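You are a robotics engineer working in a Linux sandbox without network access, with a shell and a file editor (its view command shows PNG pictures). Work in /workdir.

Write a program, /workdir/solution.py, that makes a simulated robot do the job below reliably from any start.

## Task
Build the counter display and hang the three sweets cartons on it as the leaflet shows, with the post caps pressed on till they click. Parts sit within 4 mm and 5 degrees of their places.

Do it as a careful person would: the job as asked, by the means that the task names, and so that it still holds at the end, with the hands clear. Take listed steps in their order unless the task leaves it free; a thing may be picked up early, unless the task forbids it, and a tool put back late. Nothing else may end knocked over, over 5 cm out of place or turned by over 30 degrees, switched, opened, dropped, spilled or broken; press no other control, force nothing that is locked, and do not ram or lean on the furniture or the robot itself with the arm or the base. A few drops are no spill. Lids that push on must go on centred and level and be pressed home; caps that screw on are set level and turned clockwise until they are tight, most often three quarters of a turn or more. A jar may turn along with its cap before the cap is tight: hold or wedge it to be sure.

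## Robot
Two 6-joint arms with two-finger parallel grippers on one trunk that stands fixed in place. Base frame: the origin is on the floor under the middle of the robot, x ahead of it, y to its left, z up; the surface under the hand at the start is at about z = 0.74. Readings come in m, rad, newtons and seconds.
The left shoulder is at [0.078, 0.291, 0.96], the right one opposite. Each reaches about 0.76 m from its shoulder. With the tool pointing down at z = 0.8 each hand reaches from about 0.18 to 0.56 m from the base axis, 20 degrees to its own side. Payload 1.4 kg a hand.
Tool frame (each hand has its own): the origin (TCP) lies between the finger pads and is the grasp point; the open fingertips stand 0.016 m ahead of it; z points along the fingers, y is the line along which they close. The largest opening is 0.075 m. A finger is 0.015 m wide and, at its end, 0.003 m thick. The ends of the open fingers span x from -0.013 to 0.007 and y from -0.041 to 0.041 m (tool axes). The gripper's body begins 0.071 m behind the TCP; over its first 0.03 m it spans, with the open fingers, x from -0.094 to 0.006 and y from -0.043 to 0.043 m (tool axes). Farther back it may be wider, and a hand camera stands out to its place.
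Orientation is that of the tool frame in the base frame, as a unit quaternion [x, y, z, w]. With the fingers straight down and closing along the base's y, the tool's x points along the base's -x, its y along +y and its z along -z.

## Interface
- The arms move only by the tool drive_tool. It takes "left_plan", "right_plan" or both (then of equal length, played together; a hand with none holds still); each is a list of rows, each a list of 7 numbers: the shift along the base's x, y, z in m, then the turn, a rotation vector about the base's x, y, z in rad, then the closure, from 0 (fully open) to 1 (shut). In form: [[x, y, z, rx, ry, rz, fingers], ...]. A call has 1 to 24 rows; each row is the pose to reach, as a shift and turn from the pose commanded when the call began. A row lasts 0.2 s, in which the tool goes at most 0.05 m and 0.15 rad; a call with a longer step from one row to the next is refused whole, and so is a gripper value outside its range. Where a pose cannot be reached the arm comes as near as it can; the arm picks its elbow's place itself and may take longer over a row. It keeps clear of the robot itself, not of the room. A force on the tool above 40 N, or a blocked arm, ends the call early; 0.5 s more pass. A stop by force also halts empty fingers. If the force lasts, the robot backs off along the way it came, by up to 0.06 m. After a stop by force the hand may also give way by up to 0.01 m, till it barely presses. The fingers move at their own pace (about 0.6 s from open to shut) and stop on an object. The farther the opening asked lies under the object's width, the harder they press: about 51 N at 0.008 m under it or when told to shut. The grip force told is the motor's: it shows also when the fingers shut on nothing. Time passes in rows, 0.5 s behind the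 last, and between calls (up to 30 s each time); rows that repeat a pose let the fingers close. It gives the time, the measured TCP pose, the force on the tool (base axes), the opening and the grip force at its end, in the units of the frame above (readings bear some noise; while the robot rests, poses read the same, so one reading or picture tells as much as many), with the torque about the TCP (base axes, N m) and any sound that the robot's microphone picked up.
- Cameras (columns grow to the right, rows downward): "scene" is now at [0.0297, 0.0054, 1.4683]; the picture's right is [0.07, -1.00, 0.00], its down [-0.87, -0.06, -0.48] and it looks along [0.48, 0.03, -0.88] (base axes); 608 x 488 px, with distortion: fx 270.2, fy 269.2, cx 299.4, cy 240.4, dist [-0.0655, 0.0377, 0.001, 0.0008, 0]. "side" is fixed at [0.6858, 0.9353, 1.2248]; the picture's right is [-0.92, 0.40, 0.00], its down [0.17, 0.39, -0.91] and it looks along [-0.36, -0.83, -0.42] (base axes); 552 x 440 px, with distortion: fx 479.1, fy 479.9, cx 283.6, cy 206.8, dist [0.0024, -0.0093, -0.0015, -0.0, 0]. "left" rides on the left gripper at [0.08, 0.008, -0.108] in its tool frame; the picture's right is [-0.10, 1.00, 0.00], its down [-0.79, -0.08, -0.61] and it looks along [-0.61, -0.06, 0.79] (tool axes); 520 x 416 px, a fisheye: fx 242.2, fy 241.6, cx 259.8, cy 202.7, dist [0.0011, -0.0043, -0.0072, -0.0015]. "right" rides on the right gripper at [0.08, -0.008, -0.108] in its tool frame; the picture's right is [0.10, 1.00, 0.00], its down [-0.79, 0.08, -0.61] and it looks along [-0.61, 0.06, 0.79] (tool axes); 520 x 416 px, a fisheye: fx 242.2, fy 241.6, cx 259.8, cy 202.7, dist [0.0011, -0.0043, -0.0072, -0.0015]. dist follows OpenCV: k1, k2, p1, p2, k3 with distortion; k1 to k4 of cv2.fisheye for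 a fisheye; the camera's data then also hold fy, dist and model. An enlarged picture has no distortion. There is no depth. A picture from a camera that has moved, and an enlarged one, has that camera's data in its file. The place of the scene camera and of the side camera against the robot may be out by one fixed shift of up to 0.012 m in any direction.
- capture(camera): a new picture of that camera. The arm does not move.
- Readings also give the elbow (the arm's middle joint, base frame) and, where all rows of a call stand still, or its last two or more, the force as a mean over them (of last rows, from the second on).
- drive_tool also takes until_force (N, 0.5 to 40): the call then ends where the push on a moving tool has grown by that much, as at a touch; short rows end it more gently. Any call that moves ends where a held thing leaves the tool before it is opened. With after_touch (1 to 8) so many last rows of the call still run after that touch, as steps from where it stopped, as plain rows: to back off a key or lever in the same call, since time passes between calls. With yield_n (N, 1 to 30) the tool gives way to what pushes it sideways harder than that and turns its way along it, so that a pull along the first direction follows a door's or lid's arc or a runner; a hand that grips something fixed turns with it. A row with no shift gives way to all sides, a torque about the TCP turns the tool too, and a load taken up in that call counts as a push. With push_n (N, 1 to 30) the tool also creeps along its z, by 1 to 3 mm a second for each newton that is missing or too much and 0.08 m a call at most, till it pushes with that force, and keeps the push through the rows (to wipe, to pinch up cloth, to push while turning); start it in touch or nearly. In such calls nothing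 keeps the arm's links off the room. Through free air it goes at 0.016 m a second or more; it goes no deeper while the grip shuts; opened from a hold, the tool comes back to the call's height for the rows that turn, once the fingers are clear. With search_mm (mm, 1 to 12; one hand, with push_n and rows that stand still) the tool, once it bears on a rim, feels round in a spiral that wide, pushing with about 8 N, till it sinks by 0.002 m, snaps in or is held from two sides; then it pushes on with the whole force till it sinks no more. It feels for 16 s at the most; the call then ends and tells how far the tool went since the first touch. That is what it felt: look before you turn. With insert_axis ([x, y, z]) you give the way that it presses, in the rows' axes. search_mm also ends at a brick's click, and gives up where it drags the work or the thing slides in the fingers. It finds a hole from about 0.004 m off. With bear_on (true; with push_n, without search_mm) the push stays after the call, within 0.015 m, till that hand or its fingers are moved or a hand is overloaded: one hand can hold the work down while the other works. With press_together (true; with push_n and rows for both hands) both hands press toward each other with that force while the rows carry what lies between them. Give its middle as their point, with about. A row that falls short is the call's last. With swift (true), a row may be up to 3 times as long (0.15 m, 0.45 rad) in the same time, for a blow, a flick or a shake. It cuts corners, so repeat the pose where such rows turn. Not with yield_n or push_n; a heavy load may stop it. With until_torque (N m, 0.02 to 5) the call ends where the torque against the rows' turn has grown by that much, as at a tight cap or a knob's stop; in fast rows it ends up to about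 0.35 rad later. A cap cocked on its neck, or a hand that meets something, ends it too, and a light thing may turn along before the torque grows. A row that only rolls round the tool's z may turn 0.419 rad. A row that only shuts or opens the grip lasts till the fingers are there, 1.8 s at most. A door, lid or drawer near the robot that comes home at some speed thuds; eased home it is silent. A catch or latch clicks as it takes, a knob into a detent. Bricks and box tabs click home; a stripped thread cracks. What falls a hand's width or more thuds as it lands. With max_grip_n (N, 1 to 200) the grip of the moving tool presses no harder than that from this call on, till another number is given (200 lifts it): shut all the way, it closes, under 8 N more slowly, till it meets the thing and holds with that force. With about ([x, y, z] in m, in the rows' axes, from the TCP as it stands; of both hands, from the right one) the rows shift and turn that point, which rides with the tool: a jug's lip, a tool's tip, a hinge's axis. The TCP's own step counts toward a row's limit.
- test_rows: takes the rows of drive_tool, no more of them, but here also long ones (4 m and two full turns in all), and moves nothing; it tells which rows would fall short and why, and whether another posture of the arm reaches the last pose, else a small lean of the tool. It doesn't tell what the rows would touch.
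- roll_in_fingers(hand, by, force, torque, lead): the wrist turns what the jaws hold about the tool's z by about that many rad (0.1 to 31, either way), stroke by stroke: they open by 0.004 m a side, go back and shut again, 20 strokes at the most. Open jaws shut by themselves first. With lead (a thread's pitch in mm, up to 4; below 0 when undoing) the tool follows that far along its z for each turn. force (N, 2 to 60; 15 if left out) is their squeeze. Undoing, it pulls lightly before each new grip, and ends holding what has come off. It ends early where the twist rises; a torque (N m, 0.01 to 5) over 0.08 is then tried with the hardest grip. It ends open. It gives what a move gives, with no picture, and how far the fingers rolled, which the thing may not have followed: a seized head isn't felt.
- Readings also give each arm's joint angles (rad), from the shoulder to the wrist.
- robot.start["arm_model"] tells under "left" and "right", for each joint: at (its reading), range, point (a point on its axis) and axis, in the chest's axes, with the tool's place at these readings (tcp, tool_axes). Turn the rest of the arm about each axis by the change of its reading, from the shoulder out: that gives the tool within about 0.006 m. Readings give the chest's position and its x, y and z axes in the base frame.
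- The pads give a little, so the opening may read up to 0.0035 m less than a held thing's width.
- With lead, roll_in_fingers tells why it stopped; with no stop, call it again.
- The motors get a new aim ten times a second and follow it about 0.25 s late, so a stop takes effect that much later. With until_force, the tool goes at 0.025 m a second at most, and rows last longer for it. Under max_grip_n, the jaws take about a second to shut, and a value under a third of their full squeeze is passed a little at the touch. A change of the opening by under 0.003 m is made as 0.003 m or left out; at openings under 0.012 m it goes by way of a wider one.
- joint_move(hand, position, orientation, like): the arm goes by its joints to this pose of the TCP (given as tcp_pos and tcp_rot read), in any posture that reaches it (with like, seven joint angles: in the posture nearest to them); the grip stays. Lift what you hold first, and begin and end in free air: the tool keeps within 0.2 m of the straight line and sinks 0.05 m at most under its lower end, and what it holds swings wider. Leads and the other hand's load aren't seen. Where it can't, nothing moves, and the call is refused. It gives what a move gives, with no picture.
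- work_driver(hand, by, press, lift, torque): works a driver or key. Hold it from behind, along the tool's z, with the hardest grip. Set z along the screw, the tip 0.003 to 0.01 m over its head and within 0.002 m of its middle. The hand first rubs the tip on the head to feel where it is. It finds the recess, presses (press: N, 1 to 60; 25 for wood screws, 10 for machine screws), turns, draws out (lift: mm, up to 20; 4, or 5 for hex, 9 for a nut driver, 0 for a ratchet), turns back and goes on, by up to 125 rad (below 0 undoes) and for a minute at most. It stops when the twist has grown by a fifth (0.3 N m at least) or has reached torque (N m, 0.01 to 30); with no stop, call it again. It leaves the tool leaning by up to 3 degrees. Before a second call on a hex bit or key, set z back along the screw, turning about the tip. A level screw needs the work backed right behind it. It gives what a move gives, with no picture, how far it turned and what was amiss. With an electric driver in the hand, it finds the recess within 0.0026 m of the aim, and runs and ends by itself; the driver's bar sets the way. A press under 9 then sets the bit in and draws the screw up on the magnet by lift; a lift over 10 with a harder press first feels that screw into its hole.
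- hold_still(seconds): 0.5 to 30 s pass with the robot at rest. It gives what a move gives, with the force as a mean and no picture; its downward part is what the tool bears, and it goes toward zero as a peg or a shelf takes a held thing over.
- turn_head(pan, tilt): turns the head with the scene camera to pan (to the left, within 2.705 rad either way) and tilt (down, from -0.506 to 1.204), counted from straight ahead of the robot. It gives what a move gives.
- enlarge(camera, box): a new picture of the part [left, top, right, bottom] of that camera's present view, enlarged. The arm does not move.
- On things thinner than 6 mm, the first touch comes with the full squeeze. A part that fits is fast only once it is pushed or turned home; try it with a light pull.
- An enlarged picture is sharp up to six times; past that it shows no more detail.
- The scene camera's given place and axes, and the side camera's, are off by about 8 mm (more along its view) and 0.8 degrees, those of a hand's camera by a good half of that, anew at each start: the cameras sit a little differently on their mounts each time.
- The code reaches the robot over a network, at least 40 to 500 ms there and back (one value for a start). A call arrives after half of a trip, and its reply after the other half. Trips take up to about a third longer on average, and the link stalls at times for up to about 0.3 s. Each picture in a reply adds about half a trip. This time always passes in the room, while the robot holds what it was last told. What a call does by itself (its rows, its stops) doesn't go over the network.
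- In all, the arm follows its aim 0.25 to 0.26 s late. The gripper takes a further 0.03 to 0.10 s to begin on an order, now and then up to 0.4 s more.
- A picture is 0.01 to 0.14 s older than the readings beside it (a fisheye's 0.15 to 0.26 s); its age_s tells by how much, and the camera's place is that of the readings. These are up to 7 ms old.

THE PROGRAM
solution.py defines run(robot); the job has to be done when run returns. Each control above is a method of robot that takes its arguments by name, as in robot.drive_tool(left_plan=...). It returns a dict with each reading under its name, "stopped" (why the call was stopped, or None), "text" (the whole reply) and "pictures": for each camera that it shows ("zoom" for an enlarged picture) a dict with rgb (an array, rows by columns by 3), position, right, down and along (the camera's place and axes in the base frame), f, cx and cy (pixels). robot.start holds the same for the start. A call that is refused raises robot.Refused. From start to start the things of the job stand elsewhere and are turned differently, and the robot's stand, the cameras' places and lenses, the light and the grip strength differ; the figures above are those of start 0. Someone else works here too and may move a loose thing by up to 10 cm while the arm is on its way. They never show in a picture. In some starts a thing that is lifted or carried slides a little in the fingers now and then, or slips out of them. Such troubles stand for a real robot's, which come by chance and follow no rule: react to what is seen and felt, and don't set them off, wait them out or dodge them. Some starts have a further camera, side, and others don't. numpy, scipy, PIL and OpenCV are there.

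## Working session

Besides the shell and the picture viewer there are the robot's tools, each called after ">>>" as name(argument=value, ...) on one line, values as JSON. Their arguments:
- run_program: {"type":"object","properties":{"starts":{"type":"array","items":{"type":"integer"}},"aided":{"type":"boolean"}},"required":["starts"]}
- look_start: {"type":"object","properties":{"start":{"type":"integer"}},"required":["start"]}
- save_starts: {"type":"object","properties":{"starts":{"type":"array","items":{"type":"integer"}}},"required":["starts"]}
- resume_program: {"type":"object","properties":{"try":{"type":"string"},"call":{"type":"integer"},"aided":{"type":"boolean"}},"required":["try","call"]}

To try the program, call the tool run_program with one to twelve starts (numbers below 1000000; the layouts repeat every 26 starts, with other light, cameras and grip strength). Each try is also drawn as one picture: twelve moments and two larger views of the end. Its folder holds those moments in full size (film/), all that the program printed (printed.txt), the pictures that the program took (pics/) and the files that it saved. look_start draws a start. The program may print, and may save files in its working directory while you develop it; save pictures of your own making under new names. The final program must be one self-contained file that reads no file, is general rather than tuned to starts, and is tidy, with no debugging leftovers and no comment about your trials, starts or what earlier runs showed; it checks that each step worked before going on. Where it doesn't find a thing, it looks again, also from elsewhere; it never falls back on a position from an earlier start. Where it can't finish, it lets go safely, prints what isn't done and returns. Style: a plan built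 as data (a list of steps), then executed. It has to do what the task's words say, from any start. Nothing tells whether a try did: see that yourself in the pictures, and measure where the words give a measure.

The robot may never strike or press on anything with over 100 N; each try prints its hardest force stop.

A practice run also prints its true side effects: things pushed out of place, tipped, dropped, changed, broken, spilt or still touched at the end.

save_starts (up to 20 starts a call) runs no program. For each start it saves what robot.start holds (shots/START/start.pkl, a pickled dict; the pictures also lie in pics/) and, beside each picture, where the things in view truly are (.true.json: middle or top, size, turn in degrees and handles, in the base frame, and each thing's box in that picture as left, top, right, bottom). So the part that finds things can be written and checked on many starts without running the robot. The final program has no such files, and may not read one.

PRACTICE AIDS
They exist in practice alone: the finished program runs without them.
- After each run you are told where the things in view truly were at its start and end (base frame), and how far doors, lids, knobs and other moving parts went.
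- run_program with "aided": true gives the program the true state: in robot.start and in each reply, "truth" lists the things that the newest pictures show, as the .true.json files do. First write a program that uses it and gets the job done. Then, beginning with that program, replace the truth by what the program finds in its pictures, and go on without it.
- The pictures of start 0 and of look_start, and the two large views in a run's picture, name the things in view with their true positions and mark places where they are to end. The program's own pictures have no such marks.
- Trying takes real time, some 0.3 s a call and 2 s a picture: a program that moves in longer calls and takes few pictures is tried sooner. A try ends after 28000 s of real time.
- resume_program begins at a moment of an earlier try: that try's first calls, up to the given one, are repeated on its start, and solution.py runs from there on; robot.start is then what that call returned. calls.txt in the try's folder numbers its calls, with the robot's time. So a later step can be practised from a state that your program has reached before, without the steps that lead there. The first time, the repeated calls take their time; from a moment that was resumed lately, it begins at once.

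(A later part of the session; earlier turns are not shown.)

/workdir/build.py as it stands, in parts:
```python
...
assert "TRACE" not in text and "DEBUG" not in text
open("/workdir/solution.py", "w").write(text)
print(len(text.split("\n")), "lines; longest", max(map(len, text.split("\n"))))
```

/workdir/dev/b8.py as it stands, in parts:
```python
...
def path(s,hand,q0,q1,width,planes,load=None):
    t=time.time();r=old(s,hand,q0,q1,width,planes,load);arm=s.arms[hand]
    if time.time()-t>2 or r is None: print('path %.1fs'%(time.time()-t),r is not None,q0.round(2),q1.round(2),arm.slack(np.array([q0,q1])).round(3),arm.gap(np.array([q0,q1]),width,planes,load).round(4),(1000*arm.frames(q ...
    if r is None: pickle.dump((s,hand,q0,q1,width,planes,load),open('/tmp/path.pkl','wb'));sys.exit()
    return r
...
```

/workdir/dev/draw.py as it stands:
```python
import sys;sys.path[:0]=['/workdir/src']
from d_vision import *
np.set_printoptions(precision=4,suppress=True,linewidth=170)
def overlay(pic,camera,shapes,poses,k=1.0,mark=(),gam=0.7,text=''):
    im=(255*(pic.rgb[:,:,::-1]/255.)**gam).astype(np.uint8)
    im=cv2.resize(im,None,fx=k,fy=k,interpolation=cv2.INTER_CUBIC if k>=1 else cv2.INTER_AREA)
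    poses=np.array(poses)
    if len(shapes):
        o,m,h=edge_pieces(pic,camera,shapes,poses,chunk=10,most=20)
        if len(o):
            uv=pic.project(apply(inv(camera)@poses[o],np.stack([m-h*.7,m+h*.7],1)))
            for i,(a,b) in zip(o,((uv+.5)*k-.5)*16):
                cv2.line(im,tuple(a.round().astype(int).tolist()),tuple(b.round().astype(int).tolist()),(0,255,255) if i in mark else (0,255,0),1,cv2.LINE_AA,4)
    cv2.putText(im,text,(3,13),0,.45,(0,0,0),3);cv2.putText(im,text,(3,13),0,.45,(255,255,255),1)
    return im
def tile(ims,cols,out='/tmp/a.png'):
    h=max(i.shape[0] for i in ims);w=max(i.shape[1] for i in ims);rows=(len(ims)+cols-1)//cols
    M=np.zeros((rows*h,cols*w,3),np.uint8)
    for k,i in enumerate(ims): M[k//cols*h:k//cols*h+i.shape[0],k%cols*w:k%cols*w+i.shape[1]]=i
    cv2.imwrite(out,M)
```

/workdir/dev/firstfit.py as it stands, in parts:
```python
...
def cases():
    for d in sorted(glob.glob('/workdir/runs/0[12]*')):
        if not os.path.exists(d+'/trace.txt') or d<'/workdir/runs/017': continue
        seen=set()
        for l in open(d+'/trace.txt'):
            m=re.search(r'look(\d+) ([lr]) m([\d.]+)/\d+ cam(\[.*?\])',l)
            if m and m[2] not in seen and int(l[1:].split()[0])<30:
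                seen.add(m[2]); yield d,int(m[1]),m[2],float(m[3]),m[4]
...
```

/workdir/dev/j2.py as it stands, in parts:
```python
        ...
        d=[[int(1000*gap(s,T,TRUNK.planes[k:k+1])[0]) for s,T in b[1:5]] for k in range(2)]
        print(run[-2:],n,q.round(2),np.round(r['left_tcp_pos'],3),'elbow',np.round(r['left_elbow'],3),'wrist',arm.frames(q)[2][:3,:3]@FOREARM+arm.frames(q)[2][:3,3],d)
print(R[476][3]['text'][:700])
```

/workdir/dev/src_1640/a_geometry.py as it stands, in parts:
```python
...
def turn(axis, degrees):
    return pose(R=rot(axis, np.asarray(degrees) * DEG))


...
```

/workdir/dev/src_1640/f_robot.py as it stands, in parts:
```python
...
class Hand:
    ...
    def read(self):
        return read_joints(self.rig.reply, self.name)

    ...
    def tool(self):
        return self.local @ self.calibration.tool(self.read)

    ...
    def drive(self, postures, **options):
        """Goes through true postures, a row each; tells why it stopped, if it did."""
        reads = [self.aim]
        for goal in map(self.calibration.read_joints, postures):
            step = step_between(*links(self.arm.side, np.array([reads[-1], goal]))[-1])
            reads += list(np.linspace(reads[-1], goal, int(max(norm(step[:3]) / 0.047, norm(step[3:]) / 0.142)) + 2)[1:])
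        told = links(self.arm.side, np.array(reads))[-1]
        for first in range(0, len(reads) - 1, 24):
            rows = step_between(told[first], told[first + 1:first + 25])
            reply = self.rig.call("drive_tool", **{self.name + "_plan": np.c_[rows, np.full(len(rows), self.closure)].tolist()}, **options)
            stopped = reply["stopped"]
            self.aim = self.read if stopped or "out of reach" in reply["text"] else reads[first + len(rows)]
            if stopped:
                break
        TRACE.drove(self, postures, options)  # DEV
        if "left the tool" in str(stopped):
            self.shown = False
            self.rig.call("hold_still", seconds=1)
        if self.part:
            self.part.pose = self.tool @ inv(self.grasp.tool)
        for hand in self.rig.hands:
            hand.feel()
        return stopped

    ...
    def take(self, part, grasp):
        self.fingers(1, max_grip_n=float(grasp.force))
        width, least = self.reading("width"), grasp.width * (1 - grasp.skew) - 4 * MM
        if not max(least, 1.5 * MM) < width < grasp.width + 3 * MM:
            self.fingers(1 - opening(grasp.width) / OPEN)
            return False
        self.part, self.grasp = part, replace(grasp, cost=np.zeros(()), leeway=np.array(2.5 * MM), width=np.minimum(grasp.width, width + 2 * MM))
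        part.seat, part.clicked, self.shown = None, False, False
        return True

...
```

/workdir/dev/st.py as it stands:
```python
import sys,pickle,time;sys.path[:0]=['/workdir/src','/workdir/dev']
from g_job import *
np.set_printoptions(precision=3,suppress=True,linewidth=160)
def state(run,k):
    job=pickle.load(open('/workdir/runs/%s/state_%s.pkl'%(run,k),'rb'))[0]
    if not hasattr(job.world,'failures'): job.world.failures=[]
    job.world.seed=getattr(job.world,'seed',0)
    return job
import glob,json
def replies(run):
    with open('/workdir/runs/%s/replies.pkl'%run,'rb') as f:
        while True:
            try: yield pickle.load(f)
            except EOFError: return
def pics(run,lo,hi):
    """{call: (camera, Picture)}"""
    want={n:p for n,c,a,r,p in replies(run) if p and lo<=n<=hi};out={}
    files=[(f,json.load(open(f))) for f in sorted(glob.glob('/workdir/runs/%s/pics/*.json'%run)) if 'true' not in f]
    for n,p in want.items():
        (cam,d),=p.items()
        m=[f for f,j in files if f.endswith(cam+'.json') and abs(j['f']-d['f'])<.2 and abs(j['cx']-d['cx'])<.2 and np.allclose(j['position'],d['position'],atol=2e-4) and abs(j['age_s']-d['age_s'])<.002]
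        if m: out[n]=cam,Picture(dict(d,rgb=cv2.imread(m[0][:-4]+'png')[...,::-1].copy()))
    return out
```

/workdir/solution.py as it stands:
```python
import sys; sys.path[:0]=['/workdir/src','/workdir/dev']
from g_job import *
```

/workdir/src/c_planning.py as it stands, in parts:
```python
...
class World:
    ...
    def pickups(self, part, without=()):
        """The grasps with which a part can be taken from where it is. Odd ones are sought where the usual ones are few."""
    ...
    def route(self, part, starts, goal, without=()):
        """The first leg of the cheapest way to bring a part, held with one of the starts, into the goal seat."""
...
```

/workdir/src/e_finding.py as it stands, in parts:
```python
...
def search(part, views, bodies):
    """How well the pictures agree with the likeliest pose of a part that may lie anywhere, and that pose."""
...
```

```bash
cd /workdir/dev; sed -n 9,58p tracing.py | cut -c1-330; python3 - <<'E' 2>&1 | head -20
from st import *
for n,c,a,r,p in replies('028_start309'):
    if n in (273,276): print(n,c,{k:(v if k!='truth' else [ (t['name'],t.get('centre')) for t in v][:14]) for k,v in r.items() if k in('truth','left_tcp_pos','time_s')})
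print(state('028_start309',0).world.kit)
E
```

```text
    def call(s,rig,control,args,reply):
        s.n+=1;s.t=reply.get('time_s',s.t)
        m=__import__('resource').getrusage(0).ru_maxrss>>10
        if m>getattr(s,'mem',0)+25: s.mem=m;s.say('MEM',m)
        with open('replies.pkl','ab') as f: pickle.dump((s.n,control,args,{k:v for k,v in reply.items() if k!='pictures'},{c:{k:v for k,v in d.items() if k!='rgb'} for c,d in reply.get('pictures',{}).items()}),f)
        if reply.get('truth'):
            s.truth=reply['truth']
            if s.K is None:
                c=[t['centre'] for t in s.truth if t['name']=='plain pegboard']
                if c: s.K=pose([c[0][0]+.03,c[0][1]-.315,.749])
        if control=='drive_tool':
            h='left' if 'left_plan' in args else 'right';o={k:v for k,v in args.items() if 'plan' not in k}
            snd=[l for l in reply['text'].split('\n') if 'sound' in l.lower() or 'heard' in l.lower()]
            snd+=[l[:150] for l in reply['text'].split('\n') if 'out of reach' in l]
            if o or reply['stopped'] or snd: s.say('   drive',h,len(args[h+'_plan']),o,'F',reply[h+'_force'],'w',reply[h+'_width'],reply[h+'_finger_force'],reply['stopped'] or '',*snd)
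    def drove(s,hand,postures,options):
        s.last=step_between(hand.arm.frames(postures[-1])[-1],hand.arm.frames(hand.joints)[-1])
        s.say('      miss',hand.name[0],len(postures),(s.last[:3]*1000).round(1).tolist(),(s.last[3:]/DEG).round(1).tolist(),'dq',((hand.joints-postures[-1])/DEG).round(2).tolist())
    def err(s,part):
        if s.K is None or part.pose is None: return ''
        c=apply(part.pose,part.shape.centre+([0,0,0] if part.kind!='foot' else [0,0,-.0016]))
        ts=[t for t in s.truth if NAMES[part.kind] in t['name'] and 'tilt' in t]
        if not ts: return ''
        t=min(ts,key=lambda t:norm(apply(inv(s.K),t['centre'])-c))
        yaw=(np.arctan2(part.pose[1,1],part.pose[0,1])/DEG-t['yaw']+90)%180-90
        return 'ERR%s yaw%.0f tilt %.0f/%d'%((1000*(c-apply(inv(s.K),t['centre']))).round(1).tolist(),yaw,np.arccos(part.pose[2,2].clip(-1,1))/DEG,t['tilt'])
    def look(s,rig,hand,pics,cameras,shapes,poses,found,fit,doubts,quality):
        s.k+=1;sd=np.sqrt(np.diag(np.linalg.inv(fit.information)))
        u=np.array([1e3]*3+[57.3]*3);f=lambda v:'['+' '.join('%.1f'%a for a in v*u)+']'
        out='look%03d %s m%.2f/%d cam%s'%(s.k,hand.name[0],fit.match.mean() if len(fit.match) else 0,len(fit.match),f(fit.x[:6]))
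        for k,p in enumerate(doubts): out+=' | %s q%.2f d%s %s'%(p.kind,quality[p],f(fit.x[12+6*k:18+6*k]),s.err(p))
        s.say(out);os.makedirs('looks',exist_ok=True)
        tile([overlay(p,c,shapes,found,1,range(len(doubts)),text='%d'%s.k) for p,c in zip(pics,cameras)],len(pics),'looks/%03d.jpg'%s.k)
        light=[]
        for p in pics: q=copy.copy(p);q.smooth=None;light.append(q)
        pickle.dump(dict(pics=light,cameras=cameras,poses=poses,found=found,kinds=[p.kind for p in doubts],doubts=list(doubts.values()),hand=hand.index,read=hand.read,tool=hand.tool,width=hand.reading('width'),
            world=[(p.kind,p.pose,p.seat and p.seat.name,p.colour) for p in rig.world.parts],truth=s.truth,K=s.K,mat=rig.mat,mount=hand.calibration.mount,joints=[h.joints for h in rig.hands],bases=[h.arm.base for h in rig.hands],kit=rig.world.kit),open('looks/%03d.pkl'%s.k,'wb'))
    def found(s,job,part,score=None,views=()):
        import e_finding
        s.say('found',part.name,None if part.pose is None else (1000*apply(part.pose,part.shape.centre)).round().tolist(),s.err(part),' '.join('v%.2f m%.2f(t%.0f)'%(d[2],d[1],np.arccos(d[4][2,2].clip(-1,1))/DEG) for d in sorted(e_finding.DEBUG,key=lambda d:-d[0]*d[1])[:3]))
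        best=sorted(e_finding.DEBUG,key=lambda d:-d[0]*d[1])[:1]
        for d in best:
            os.makedirs('looks',exist_ok=True);s.k+=1
            tile([overlay(v.pic,v.camera,[part.shape],[d[4]],1,[0],text='%d'%s.k) for v in d[5]],len(d[5]),'looks/%03d.jpg'%s.k)
        e_finding.DEBUG.clear()
    def leg(s,job,part,leg):
        if leg is None: return s.say('leg',part.name,None)
        g=leg.grasp;s.say('leg',part.name,'%.1f'%leg.cost,HANDS[g.hand],'at',(1000*g.tool[:3,3]).round().tolist(),'z',g.tool[:3,2].round(2).tolist(),'w%.0f'%(g.width*1000),'->',leg.seat.name,(1000*leg.seat.pose[:3,3]).round().tolist())
    def save(s,job,name):
        robot=job.rig.robot;job.rig.robot=None;reply=job.rig.reply;job.rig.reply=None;earlier=job.eyes.earlier;job.eyes.earlier={}
273 drive_tool {'time_s': 379.2, 'left_tcp_pos': [0.2694, 0.1339, 1.0291], 'truth': [('grooved post', [0.49, 0.15, 0.884]), ('grooved post', [0.49, -0.09, 0.884]), ('plain pegboard', [0.49, 0.029, 0.829]), ('notched pegboard', [0.489, 0.03, 0.906]), ('header sign', [0.345, 0.345, 0.774]), ('display hook', [0.462, 0.1, 0.922]), ('red sweets carton', [0.308, -0.187, 0.797]), ('display hook', [0.462, 0.03, 0.922]), ('yellow sweets carton', [0.263, -0.337, 0.797]), ('display hook', [0.172, -0.142, 0.551]), ('pink sweets carton', [0.338, -0.39, 0.797]), ('post cap', [0.277, -0.048, 0.757]), ('post cap', [0.308, 0.016, 0.757]), ('stand board', [0.435, 0.03, 0.769])]}
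276 drive_tool {'time_s': 384.2, 'left_tcp_pos': [0.2722, 0.1484, 1.0671], 'truth': [('grooved post', [0.49, 0.15, 0.884]), ('grooved post', [0.49, -0.09, 0.884]), ('plain pegboard', [0.49, 0.029, 0.829]), ('notched pegboard', [0.489, 0.03, 0.906]), ('header sign', [0.345, 0.345, 0.774]), ('display hook', [0.462, 0.1, 0.922]), ('red sweets carton', [0.308, -0.187, 0.797]), ('display hook', [0.462, 0.03, 0.922]), ('yellow sweets carton', [0.263, -0.337, 0.797]), ('display hook', [-0.016, -0.458, 0.01]), ('pink sweets carton', [0.338, -0.39, 0.797]), ('post cap', [0.277, -0.048, 0.757]), ('post cap', [0.308, 0.016, 0.757]), ('stand board', [0.435, 0.03, 0.769])]}
[[ 1.    -0.004  0.     0.448]
 [ 0.004  1.     0.     0.033]
 [ 0.     0.     1.     0.749]
 [ 0.     0.     0.     1.   ]]
```

```bash
cd /workdir/dev; cat > t32.py <<'E'
# natural slips: where they happened and where the part came to rest
from st import *
import os,re
NAMES={'post':'grooved post','plain':'plain peg','notched':'notched peg','hook':'hook','sign':'sign','cap':'cap','red':'red sw','yellow':'yellow sw','pink':'pink sw'}
for d in sorted(glob.glob('/workdir/runs/0[12]*')):
    if not os.path.exists(d+'/trace.txt') or not os.path.exists(d+'/replies.pkl'): continue
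    ev=[(int(m[1]),m[2],m[3]) for m in re.finditer(r'\[(\d+) [^\]]*\] TROUBLE the (\w+).* slipped out of the (\w+)',open(d+'/trace.txt').read())]
    if not ev or 'drop' in open(d+'/solution.py').read()[:600]: continue
    run=os.path.basename(d);R={n:(c,a,r) for n,c,a,r,p in replies(run)}
    K=None
    for n in sorted(R):
        c=[t['centre'] for t in R[n][2].get('truth') or [] if t['name']=='plain pegboard']
        if c: K=np.array([c[0][0]+.03,c[0][1]-.315,.749]);break
    if K is None: continue
    for n,kind,hand in ev:
        m=max([k for k in R if k<=n and 'left the tool' in str(R[k][2].get('stopped'))] or [n]);m=m if m>n-3 else n
        if m not in R: continue
        tcp=np.array(R[m][2][hand+'_tcp_pos'])
        def T(k): return [t for t in R[k][2].get('truth') or [] if NAMES[kind] in t['name'] and 'tilt' in t]
        before=T(max(k for k in R if k<m and T(k)));later=[k for k in R if k>n+6 and T(k)]
        if not later: continue
        after=T(later[0]);t=max(after,key=lambda t:min(norm(np.subtract(t['centre'],b['centre'])) for b in before))
        took=max([k for k in R if k<m and 'max_grip_n' in R[k][1]] or [m])
        print(run[:3],run[9:],kind.ljust(7),'t+%2.0f'%(R[m][2]['time_s']-R[took][2]['time_s']),'w%.0f'%(R[took][2][hand+'_width']*1e3),'at',((tcp-K)*1e3).round().astype(int),'->',((t['centre']-K)*1e3).round().astype(int),'tilt',t['tilt'],'dist %.0f'%(1e3*norm((t['centre']-tcp)[:2])))
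E
python3 t32.py 2>&1 | head -50
```

```text
014 39 plain   t+36 w69 at [ 33  26 255] -> [24  1 80] tilt 0 dist 26
015 66 plain   t+ 1 w5 at [-31 347 100] -> [-31 319  35] tilt 0 dist 28
017 107 plain   t+ 4 w5 at [-25 197 265] -> [-47 219  19] tilt 88 dist 32
017 107 cap     t+ 9 w28 at [ 133 -205  168] -> [ 181 -200   -1] tilt 180 dist 49
019 144 hook    t+ 7 w3 at [-42 -92 269] -> [ -32 -117   40] tilt 62 dist 27
019 149 hook    t+ 6 w3 at [  40 -164  301] -> [  37 -274    7] tilt 90 dist 110
022 164 hook    t+ 4 w3 at [-106 -307  214] -> [ -41 -289   34] tilt 90 dist 67
022 164 cap     t+14 w28 at [ -95 -279  288] -> [-119 -356    8] tilt 0 dist 80
024 224 post    t+186 w24 at [113  65 180] -> [120 106  14] tilt 95 dist 41
026 287 plain   t+11 w70 at [  2  13 322] -> [-34  68  13] tilt 90 dist 66
026 287 yellow  t+ 6 w51 at [-76 -15 107] -> [-107  -20   48] tilt 0 dist 32
026 292 sign    t+ 7 w5 at [ 26 183 339] -> [ 19 189   3] tilt 90 dist 9
026 295 cap     t+ 6 w28 at [-100  149  166] -> [-73  73  15] tilt 155 dist 80
028 299 plain   t+55 w68 at [ 34  -4 275] -> [  79 -154   24] tilt 84 dist 156
028 299 hook    t+ 5 w3 at [-230 -108  263] -> [-215 -105    0] tilt 90 dist 15
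028 299 cap     t+12 w28 at [-116  -98  252] -> [-94 -35   8] tilt 180 dist 67
028 299 red     t+13 w52 at [-53  65 129] -> [-102   68   48] tilt 0 dist 49
028 302 notched t+ 8 w48 at [ 42  63 382] -> [48 30 52] tilt 0 dist 33
028 303 red     t+ 8 w51 at [-106   43  171] -> [-157   31   17] tilt 90 dist 52
028 303 red     t+11 w51 at [-90 132 238] -> [-32 224  26] tilt 90 dist 109
028 309 hook    t+11 w3 at [-196  104  280] -> [-481 -488 -739] tilt 154 dist 657
```

```bash
cd /workdir/dev; cat > t33.py <<'E'
# where the loaded hands spend their time
from st import *
import os
X_=[]
for d in sorted(glob.glob('/workdir/runs/'+sys.argv[1])):
    run=os.path.basename(d);K=None;prev=None
    for n,c,a,r,p in replies(run):
        if K is None:
            cc=[t['centre'] for t in r.get('truth') or [] if t['name']=='plain pegboard']
            if cc: K=np.array([cc[0][0]+.03,cc[0][1]-.315,.749])
        if 'left_tcp_pos' not in r: continue
        if prev and K is not None:
            for h in HANDS:
                if prev[h+'_finger_force']>4 and prev[h+'_width']>.002:
                    dt=r['time_s']-prev['time_s']
                    rows=np.array(a.get(h+'_plan',[[0]*7]))[:,:3]
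                    X_+=[(*(prev[h+'_tcp_pos']+x-K),dt/len(rows),len(rows)>8) for x in rows]
        prev=r
X_=np.array(X_);w=X_[:,3]
print('total s',w.sum())
for x in (-.1,-.13,-.16,-.19,-.22,-.25,-.3): print(x,'%.3f'%(w[X_[:,0]<x].sum()/w.sum()),'travel %.3f'%(w[(X_[:,0]<x)&(X_[:,4]>0)].sum()/w.sum()))
print('y<-.5',w[X_[:,1]<-.5].sum()/w.sum(),'y>.42',w[X_[:,1]>.42].sum()/w.sum(),'x>.1',w[X_[:,0]>.1].sum()/w.sum())
print([(z,round(w[X_[:,2]>z].sum()/w.sum(),2)) for z in (.1,.2,.3,.35,.4,.45)])
E
python3 t33.py '02[68]*' 2>&1 | head -20
```

```text
total s 9059.8
-0.1 0.227 travel 0.102
-0.13 0.136 travel 0.060
-0.16 0.057 travel 0.029
-0.19 0.024 travel 0.011
-0.22 0.010 travel 0.003
-0.25 0.004 travel 0.001
-0.3 0.001 travel 0.000
y<-.5 0.0010288122622280171 y>.42 0.0001540688904096482 x>.1 0.017293151985598876
[(0.1, np.float64(0.87)), (0.2, np.float64(0.59)), (0.3, np.float64(0.21)), (0.35, np.float64(0.06)), (0.4, np.float64(0.0)), (0.45, np.float64(0.0))]
```

```bash
cd /workdir/dev; cat capflip.py | head -24 | cut -c1-260; cat t31.py | head -30 | cut -c1-260; cat > t34.py <<'E'
from st import *
job=state('028_start302',3);w=job.world
part=[p for p in w.parts if p.kind=='notched'][0]
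for T in (at(48,30,9.8)@turn(Z,-6),at(44,0,9.8),at(50,-30,9.8)@turn(Z,5),at(55,0,9.8)@turn(Y,-12),at(8,0,9.8),at(0,20,9.8)@turn(Y,10)):
    part.lay(T);t=time.time();g=w.pickups(part);leg=w.route(part,g,SEATS['grooves notched'])
    print(T[:3,3],len(g),leg and (round(float(leg.cost),1),leg.grasp.hand,leg.grasp.tool[:3,3],leg.grasp.tool[:3,2],leg.seat.name),round(time.time()-t))
E
OMP_NUM_THREADS=1 python3 t34.py 2>&1 | head
```

```text
from t12 import *
def setup(d):
    w=World.__new__(World);w.place(d['kit'])
    for a,b in zip(w.arms,d['bases']): a.base=b
    w.parts=[Part(k,k,T,s and (SEATS.get(s) or resting(T)),c) for k,T,s,c in d['world']]
    arms=[b for i,a in enumerate(w.arms) for b in a.bodies(d['joints'][i],d['width'] if i==d['hand'] else OPEN)]
    V=[View(p,c,arms,d['mat']['scene' if c[2,3]>.65 and p.told[2,3]>1.4 else HANDS[d['hand']]]) for p,c in zip(d['pics'],d['cameras'])]
    return w,V
def stat(T,v,bodies):
    facing=-T[:3,2]@unit(v.eye-T[:3,3])
    if facing<.25: return None
    t=np.linspace(-.6,.6,6);ring=np.vstack([np.c_[t*0+s,t,t*0] for s in(1,-1)]+[np.c_[t,t*0+s,t*0] for s in(1,-1)])
    P=np.array([apply(T,ring*[r,r+2,0]*MM) for r in(10.5,11,11.5,7,8,9)])
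    ok=v.clear(P.reshape(-1,3),bodies).reshape(6,-1).all(0)
    if ok.sum()<8: return None
    L=v.sample(v.colours[2],P.reshape(-1,3)).reshape(6,-1)[:,ok]
    d=np.median(L[:3],0)-np.median(L[3:],0)
    return facing,ok.sum(),*np.percentile(d,[25,50]),np.median(L[3:])
if __name__=='__main__':
  R=[]
  for f in sorted(glob.glob('/workdir/runs/01[5-9]*/looks/*.pkl')):
    d=pickle.load(open(f,'rb'))
    if d['kinds'][:1]!=['cap'] or 'bases' not in d or d['K'] is None: continue
    d=load(f);w,V=setup(d);T=d['found'][0];c=apply(T,SHAPES['cap'].centre)
from t27 import *
def case(run,lo,hi,kind,look):
    d,w,H,V=scene(run,lo,hi,[look]);job=state(run,3 if kind=='notched' else 7);w=job.world
    part=[p for p in w.parts if p.kind==kind][0];part.lose();part.last=np.array([.04,.1,.3]) if "261" in run else None
    truth=[r for n,c,a,r,p in replies(run) if lo<=n<=hi and r.get('truth')]
    t=[apply(inv(d['K']),t['centre']) for r in truth for t in r['truth'] if t['name'].startswith(kind)]
    bodies=w.standing();print(run,len(H),'true',t and (t[-1]*1e3).round())
    print([(round(float(s),2),(p*1e3).round().tolist()) for v in H for s,p in v.colour_spots(part,bodies)])
    e_finding.DEBUG.clear();t0=time.time();s,T=search(part,H,bodies);print(round(s,2),T is not None and (apply(T,part.shape.centre)*1e3).round(),time.time()-t0)
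    for x in sorted(e_finding.DEBUG,key=lambda d:-d[0]*d[1])[:3]: print('  ',np.round(x[:3],2),np.round(x[3],2),(apply(x[4],part.shape.centre)*1e3).round(),x[4][2,:3].round(2))
    return H,part,bodies
if __name__=='__main__':
  VV=[]
  for run,lo,hi in (('025_start261',160,170),('025_start265',153,163),('025_start267',184,194),('025_start273',170,180),('025_start273',203,211)):
    look=int(sorted(glob.glob('/workdir/runs/%s/looks/*.pkl'%run))[3][-7:-4]);H,part,bodies=case(run,lo,hi,"notched",look);VV+=H[6:7]
  show(part,VV)
[0.048 0.03  0.01 ] 8 (7.2, np.int64(0), array([ 0.003, -0.035,  0.093]), array([ 0.5  ,  0.   , -0.866]), 'rack notched') 1
[0.044 0.    0.01 ] 2 (6.6, np.int64(0), array([0.003, 0.035, 0.093]), array([ 0.5  ,  0.   , -0.866]), 'rack notched') 1
[ 0.05 -0.03  0.01] 8 (6.6, np.int64(0), array([0.003, 0.035, 0.093]), array([ 0.5  ,  0.   , -0.866]), 'rack notched') 1
[0.055 0.    0.01 ] 0 None 1
[0.008 0.    0.01 ] 23 (1.1, np.int64(1), array([-0.009,  0.035,  0.087]), array([ 0.985,  0.   , -0.174]), 'grooves notched') 0
[0.   0.02 0.01] 10 (2.5, np.int64(1), array([-0.01 ,  0.035,  0.085]), array([ 1.,  0., -0.]), 'grooves notched') 0
```

```bash
cd /workdir/dev; python3 - <<'E' 2>&1 | head -40
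import glob,re,collections,numpy as np
S=collections.defaultdict(list)
for f in glob.glob('/workdir/runs/02[4-8]*/trace.txt'):
    prev=''
    for l in open(f):
        m=re.search(r'found (\w+)[\w ]* \[([^\]]*)\] ERR\[([^\]]*)\].*?tilt \S+ (.*)',l)
        if m:
            e=np.linalg.norm(eval(m[3]));z=eval(m[2])[2]
            sc=[float(a)*float(b) for a,b in re.findall(r'v([\d.]+) m([\d.]+)',m[4]) if a!='1.00']
            if sc and z<65: S[(m[1] if m[1] not in('red','pink','yellow') else 'carton'),e<8].append(sc[0])
for k in sorted(S): print(k,len(S[k]),np.percentile(S[k],[0,2,10,25,50,90,100]).round(2), np.sort(S[k])[-12:].round(2) if not k[1] else '')
E
sed -n 1,234p ../src/d_vision.py | grep -n "class \|def " | cut -c1-120
```

```text
('cap', np.False_) 18 [0.07 0.1  0.16 0.18 0.2  0.32 0.69] [0.19 0.19 0.2  0.21 0.24 0.24 0.24 0.25 0.28 0.32 0.32 0.69]
('cap', np.True_) 329 [0.15 0.24 0.37 0.49 0.57 0.71 0.8 ] 
('carton', np.False_) 6 [0.22 0.22 0.22 0.24 0.3  0.38 0.42] [0.22 0.23 0.26 0.33 0.34 0.42]
('carton', np.True_) 445 [0.   0.27 0.37 0.43 0.49 0.57 0.68] 
('hook', np.True_) 3 [0.24 0.25 0.25 0.26 0.27 0.35 0.37] 
('notched', np.False_) 13 [0.12 0.13 0.15 0.18 0.2  0.27 0.29] [0.15 0.17 0.18 0.18 0.19 0.2  0.2  0.22 0.23 0.24 0.28 0.29]
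('notched', np.True_) 2 [0.16 0.17 0.2  0.26 0.35 0.5  0.54] 
('plain', np.True_) 14 [0.49 0.5  0.53 0.56 0.61 0.67 0.73] 
('post', np.False_) 12 [0.19 0.19 0.21 0.22 0.22 0.36 0.43] [0.19 0.21 0.21 0.22 0.22 0.22 0.22 0.23 0.23 0.24 0.38 0.43]
('post', np.True_) 4 [0.4  0.4  0.41 0.41 0.46 0.58 0.61] 
('sign', np.False_) 1 [0. 0. 0. 0. 0. 0. 0.] [0.]
('sign', np.True_) 6 [0.   0.   0.   0.06 0.32 0.47 0.53] 
6:class Picture:
7:    def __init__(self, data):
17:    def project(self, P):
32:    def rays(self, uv):
38:    def shows(self, P, border=3):
44:def crowded(sight, half, centre, focal):
54:def edge_pieces(pic, camera, shapes, poses, chunk=14, most=10):
80:def edge_hits(pic, uv, along, reach):
98:def guesses(J, offset, strength, prior, sigma, order, width=200):
116:def refine(J, offset, strength, weight, x0, x, sigma):
129:class Fit:
135:    def quality(self, k=None):
141:def fit_edges(pics, shapes, place, prior, start=0, slack=0.0003):
175:def fit_cameras(pics, shapes, place, prior):
186:class Calibration:
192:    def __init__(self, arm, told_mount):
199:    def learn(self, change):
205:    def mount(self):
208:    def bend(self, read):
211:    def true_joints(self, read):
214:    def read_joints(self, q):
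217:    def tool(self, read):
220:    def expect(self, read):
228:    def update(self, J, scatter, prior, found, cov):
```

```bash
cd /workdir; sed -n 127,234p src/d_vision.py; grep -h "passed its limit\|did not get through" runs/0[12]*/printed.txt | cut -c1-60 | sort | uniq -c; grep -l "did not get through" runs/0[12]*/printed.txt | tr '\n' ' '
```

```text
@dataclass
class Fit:
    x: np.ndarray
    information: np.ndarray
    owner: np.ndarray   # for each edge piece, the shape that it belongs to
    match: np.ndarray   # and how well the picture agrees with it

    def quality(self, k=None):
        """How well the pictures agree with one shape, or with all of them."""
        match = self.match if k is None else self.match[self.owner == k]
        return match.sum() / (len(match) + 3)


def fit_edges(pics, shapes, place, prior, start=0, slack=0.0003):
    """Finds the unknowns x for which the edges fit the pictures. place(x) gives the cameras' and the shapes' poses."""
    n, eps, rng = len(prior), 1e-5, np.random.default_rng(0)
    weight, spread = np.linalg.inv(prior), prior
    fit = Fit(np.zeros(n) + start, weight, np.zeros(0), np.zeros(0))
    for k in range(3):
        cameras, poses = (np.array(a) for a in zip(*[place(fit.x + d) for d in eps * np.eye(n + 1, n, -1)]))
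        data = []
        for c, pic in enumerate(pics):
            owner, middle, half = edge_pieces(pic, cameras[0, c], shapes, poses[0])
            if not len(owner):
                continue
            T = (inv(cameras[:, c, None]) @ poses)[:, owner]
            P = apply(T, middle[:, None])[:, :, 0]
            uv = pic.project(P)
            along = pic.project(apply(T[0], (middle + half)[:, None])[:, 0]) - uv[0]
            J = ((uv[1:] - uv[0]) * (unit(along) @ [[0, 1], [-1, 0]])).sum(2).T / eps
            sigma = np.hypot(0.5, slack * pic.focal[0] / norm(P[0], axis=1))
            reach = 3 * np.sqrt(((J @ spread) * J).sum(1) + sigma**2) + 1.5
            data.append((J, *edge_hits(pic, uv[0], along, reach), sigma, owner))
        if not data:
            break
        J, offset, strength, sigma, owner = (np.concatenate(d) for d in zip(*data))
        starts = [np.zeros((1, n))]
        for _ in range(3 if k == 0 else 0):
            good = rng.permutation(np.flatnonzero(strength.max(1) > 0.3))
            rank = np.array([(owner[good[:i]] == owner[g]).sum() for i, g in enumerate(good)])
            starts.append(guesses(J, offset, strength, prior, 2 * sigma, good[np.argsort(rank, kind="stable")[:80]])[::12])
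        change, information, match = refine(J, offset, strength, weight, fit.x, np.vstack(starts), sigma)
        fit = Fit(fit.x + change, information, owner, match)
        spread = 30 * np.linalg.inv(information) + prior * (0.02 if k == 0 else 0.002)
    return fit


def fit_cameras(pics, shapes, place, prior):
    """As fit_edges, but it starts anew from other guesses for as long as the pictures agree poorly."""
    fit = fit_edges(pics, shapes, place, prior)
    for start in np.random.default_rng(0).multivariate_normal(np.zeros(len(prior)), prior / 2, 30):
        if fit.quality() < 0.44:
            fit = max(fit, fit_edges(pics, shapes, place, prior, start), key=Fit.quality)
    return fit


# ---------------------------------------------------------------- calibration

class Calibration:
    """Learns from the hand camera how an arm's readings differ from its true pose.

    Unknowns: the shoulder's place (6), joint offsets (6), the camera's seat (6), the joints' sag per N m (6).
    """

    def __init__(self, arm, told_mount):
        self.arm, self.told_base, self.told_mount = arm, arm.base, told_mount
        self.x = np.r_[np.zeros(18), np.array([0, 0.03, 0.1, 0.25, 0.4, 0]) * DEG]
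        self.cov = np.diag(np.r_[sigmas(9, 0.8), 0.015, 0.015, 0.015, 0.04, 0.03, 0.04, sigmas(4, 0.4),
                                 np.array([0.001, 0.03, 0.08, 0.15, 0.2, 0.001]) * DEG] ** 2)
        self.learn(np.zeros(24))

    def learn(self, change):
        self.x = self.x + change
        self.arm.base = self.told_base @ twist(self.x[:6])
        self.arm.offset = self.bend(np.array([0, 0.6, 1.3, 0.8, np.pi / 2, 0]))

    @property
    def mount(self):
        return twist(self.x[12:18]) @ self.told_mount

    def bend(self, read):
        return self.x[6:12] + self.x[18:] * gravity_load(self.arm.side, read)

    def true_joints(self, read):
        return read + self.bend(read)

    def read_joints(self, q):
        return q - self.bend(q - self.arm.offset)

    def tool(self, read):
        return self.arm.frames(self.true_joints(read))[-1]

    def expect(self, read):
        """The camera's pose at these readings, how it changes with the unknowns, and the scatter beyond them."""
        x = self.x + 1e-5 * np.eye(31, 24, -1)
        q = read + 1e-5 * np.eye(31, 6, -25) + x[:, 6:12] + x[:, 18:] * gravity_load(self.arm.side, read)
        C = self.told_base @ twist(x[:, :6]) @ links(self.arm.side, q)[-1] @ twist(x[:, 12:18]) @ self.told_mount
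        J = untwist(inv(C[0]) @ C[1:]).T / 1e-5
        return C[0], J[:, :24], J[:, 24:] @ J[:, 24:].T * 0.0015**2 + np.diag(sigmas(0.4, 0.06) ** 2)

    def update(self, J, scatter, prior, found, cov):
        """Takes in a camera pose that was fitted under this prior."""
        information = (np.linalg.inv(cov) - np.linalg.inv(prior)) / 3
        pull = np.linalg.solve(cov, found) / 3
        soften = np.linalg.inv(np.eye(6) + information @ scatter)
        self.cov = np.linalg.inv(np.linalg.inv(self.cov) + J.T @ soften @ information @ J)
        self.learn(self.cov @ J.T @ soften @ pull)
     11 Setback: the left arm did not get through: None.
      1 Setback: the left arm did not get through: stopped in row 13
      1 Setback: the left arm did not get through: stopped in row 4 
      3 Setback: the right arm did not get through: None.
      1 Setback: the right arm did not get through: stopped in row 1
      1 Setback: the right arm did not get through: stopped in row 2
      1 Setback: the right arm did not get through: stopped in row 6
runs/015_start39/printed.txt runs/015_start47/printed.txt runs/017_start106/printed.txt runs/024_start208/printed.txt runs/024_start224/printed.txt runs/025_start269/printed.txt runs/025_start275/printed.txt runs/026_start296/printed.txt runs/028_start306/printed.txt 
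```

```bash
cd /workdir; for r in 024_start224 025_start269 025_start275 026_start296; do echo "== $r"; grep -m2 -B4 "TROUBLE.*did not get through" runs/$r/trace.txt | sed 's/  */ /g; s/, /,/g; s/ dq .*//' | cut -c1-200 | grep -v "MEM" | head -6; done
```

```text
== 024_start224
[169 246/481] look048 r m0.20/84 cam[-0.0 -0.0 0.0 -0.0 -0.0 -0.0] | post q0.20 d[2.4 -1.3 -0.6 2.2 -0.9 0.1] ERR[14.8,-67.3,61.1] yaw-2 tilt 39/41 | foot qnan d[0.0 0.0 0.0 0.0 0.0 0.0] ERR[0.0,-2.0,
[169 246/481] TROUBLE the post is not to be made out in the right hand 
[170 246/483] leg post 1.9 right at [-6.0,7.0,139.0] z [0.99,0.0,0.14] w24 -> socket 0 [25.0,120.0,10.0]
[171 254/485] miss r 8 [-2.5,12.0,20.8] [10.6,-2.7,3.4]
[171 254/485] TROUBLE the right arm did not get through: None 
== 025_start269
[454 678/754] drive left 1 {'max_grip_n': 30.0} F [-0.5,-0.1,0.8] w 0.0282 25.5 
[455 680/755] miss l 4 [-1.5,-0.6,-2.2] [0.0,0.1,0.1]
[456 683/758] drive left 13 {} F [1.0,1.7,0.2] w 0.0132 0.0 stopped in row 13 (left hand): the held thing left the tool; the commanded pose is now the measured one heard: thud
[456 683/758] miss l 13 [1.7,1.5,1.4] [0.2,0.0,0.3]
[456 683/758] TROUBLE the left arm did not get through: stopped in row 13 (left hand): the held thing left the tool; the commanded pose is now the measured one 
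--
== 025_start275
[571 1000/978] look116 r m0.59/425 cam[0.2 -0.0 0.3 0.1 -0.1 0.2] | carton q0.58 d[-0.2 0.9 0.0 0.0 0.3 -0.0] ERR[-0.1,-0.3,0.4] yaw-0 tilt 0/0
[571 1000/978] leg pink carton 2.2 right at [-4.0,0.0,43.0] z [0.77,0.0,-0.64] w52 -> peg 2 [-12.0,-70.0,76.0]
[572 1007/982] drive right 22 {} F [1.0,1.3,-0.6] w 0.0342 0.0 stopped in row 22 (right hand): the held thing left the tool; the commanded pose is now the measured one
[572 1007/982] miss r 22 [-0.6,-1.6,0.2] [-0.7,0.8,0.6]
[572 1007/982] TROUBLE the right arm did not get through: stopped in row 22 (right hand): the held thing left the tool; the commanded pose is now the measured one 
== 026_start296
[310 411/666] look066 l m0.60/923 cam[0.7 -1.0 -0.2 0.1 0.0 0.4] | sign q0.64 d[-0.0 0.0 0.1 0.1 0.1 -0.0] ERR[-0.5,-0.6,0.3] yaw0 tilt 1/1 | post q0.65 d[-0.1 0.1 -0.1 0.1 -0.1 0.1] ERR[0.2,0.1,-0.5]
[310 411/667] TROUBLE the sign has turned too far in the fingers 
[311 411/670] leg sign 5.6 left at [-0.0,-36.0,43.0] z [0.01,0.71,-0.7] w6 -> air [-73.0,-114.0,331.0]
[312 416/674] miss l 6 [-22.1,8.1,-3.8] [2.4,5.7,0.9]
[312 416/674] TROUBLE the left arm did not get through: None 
```

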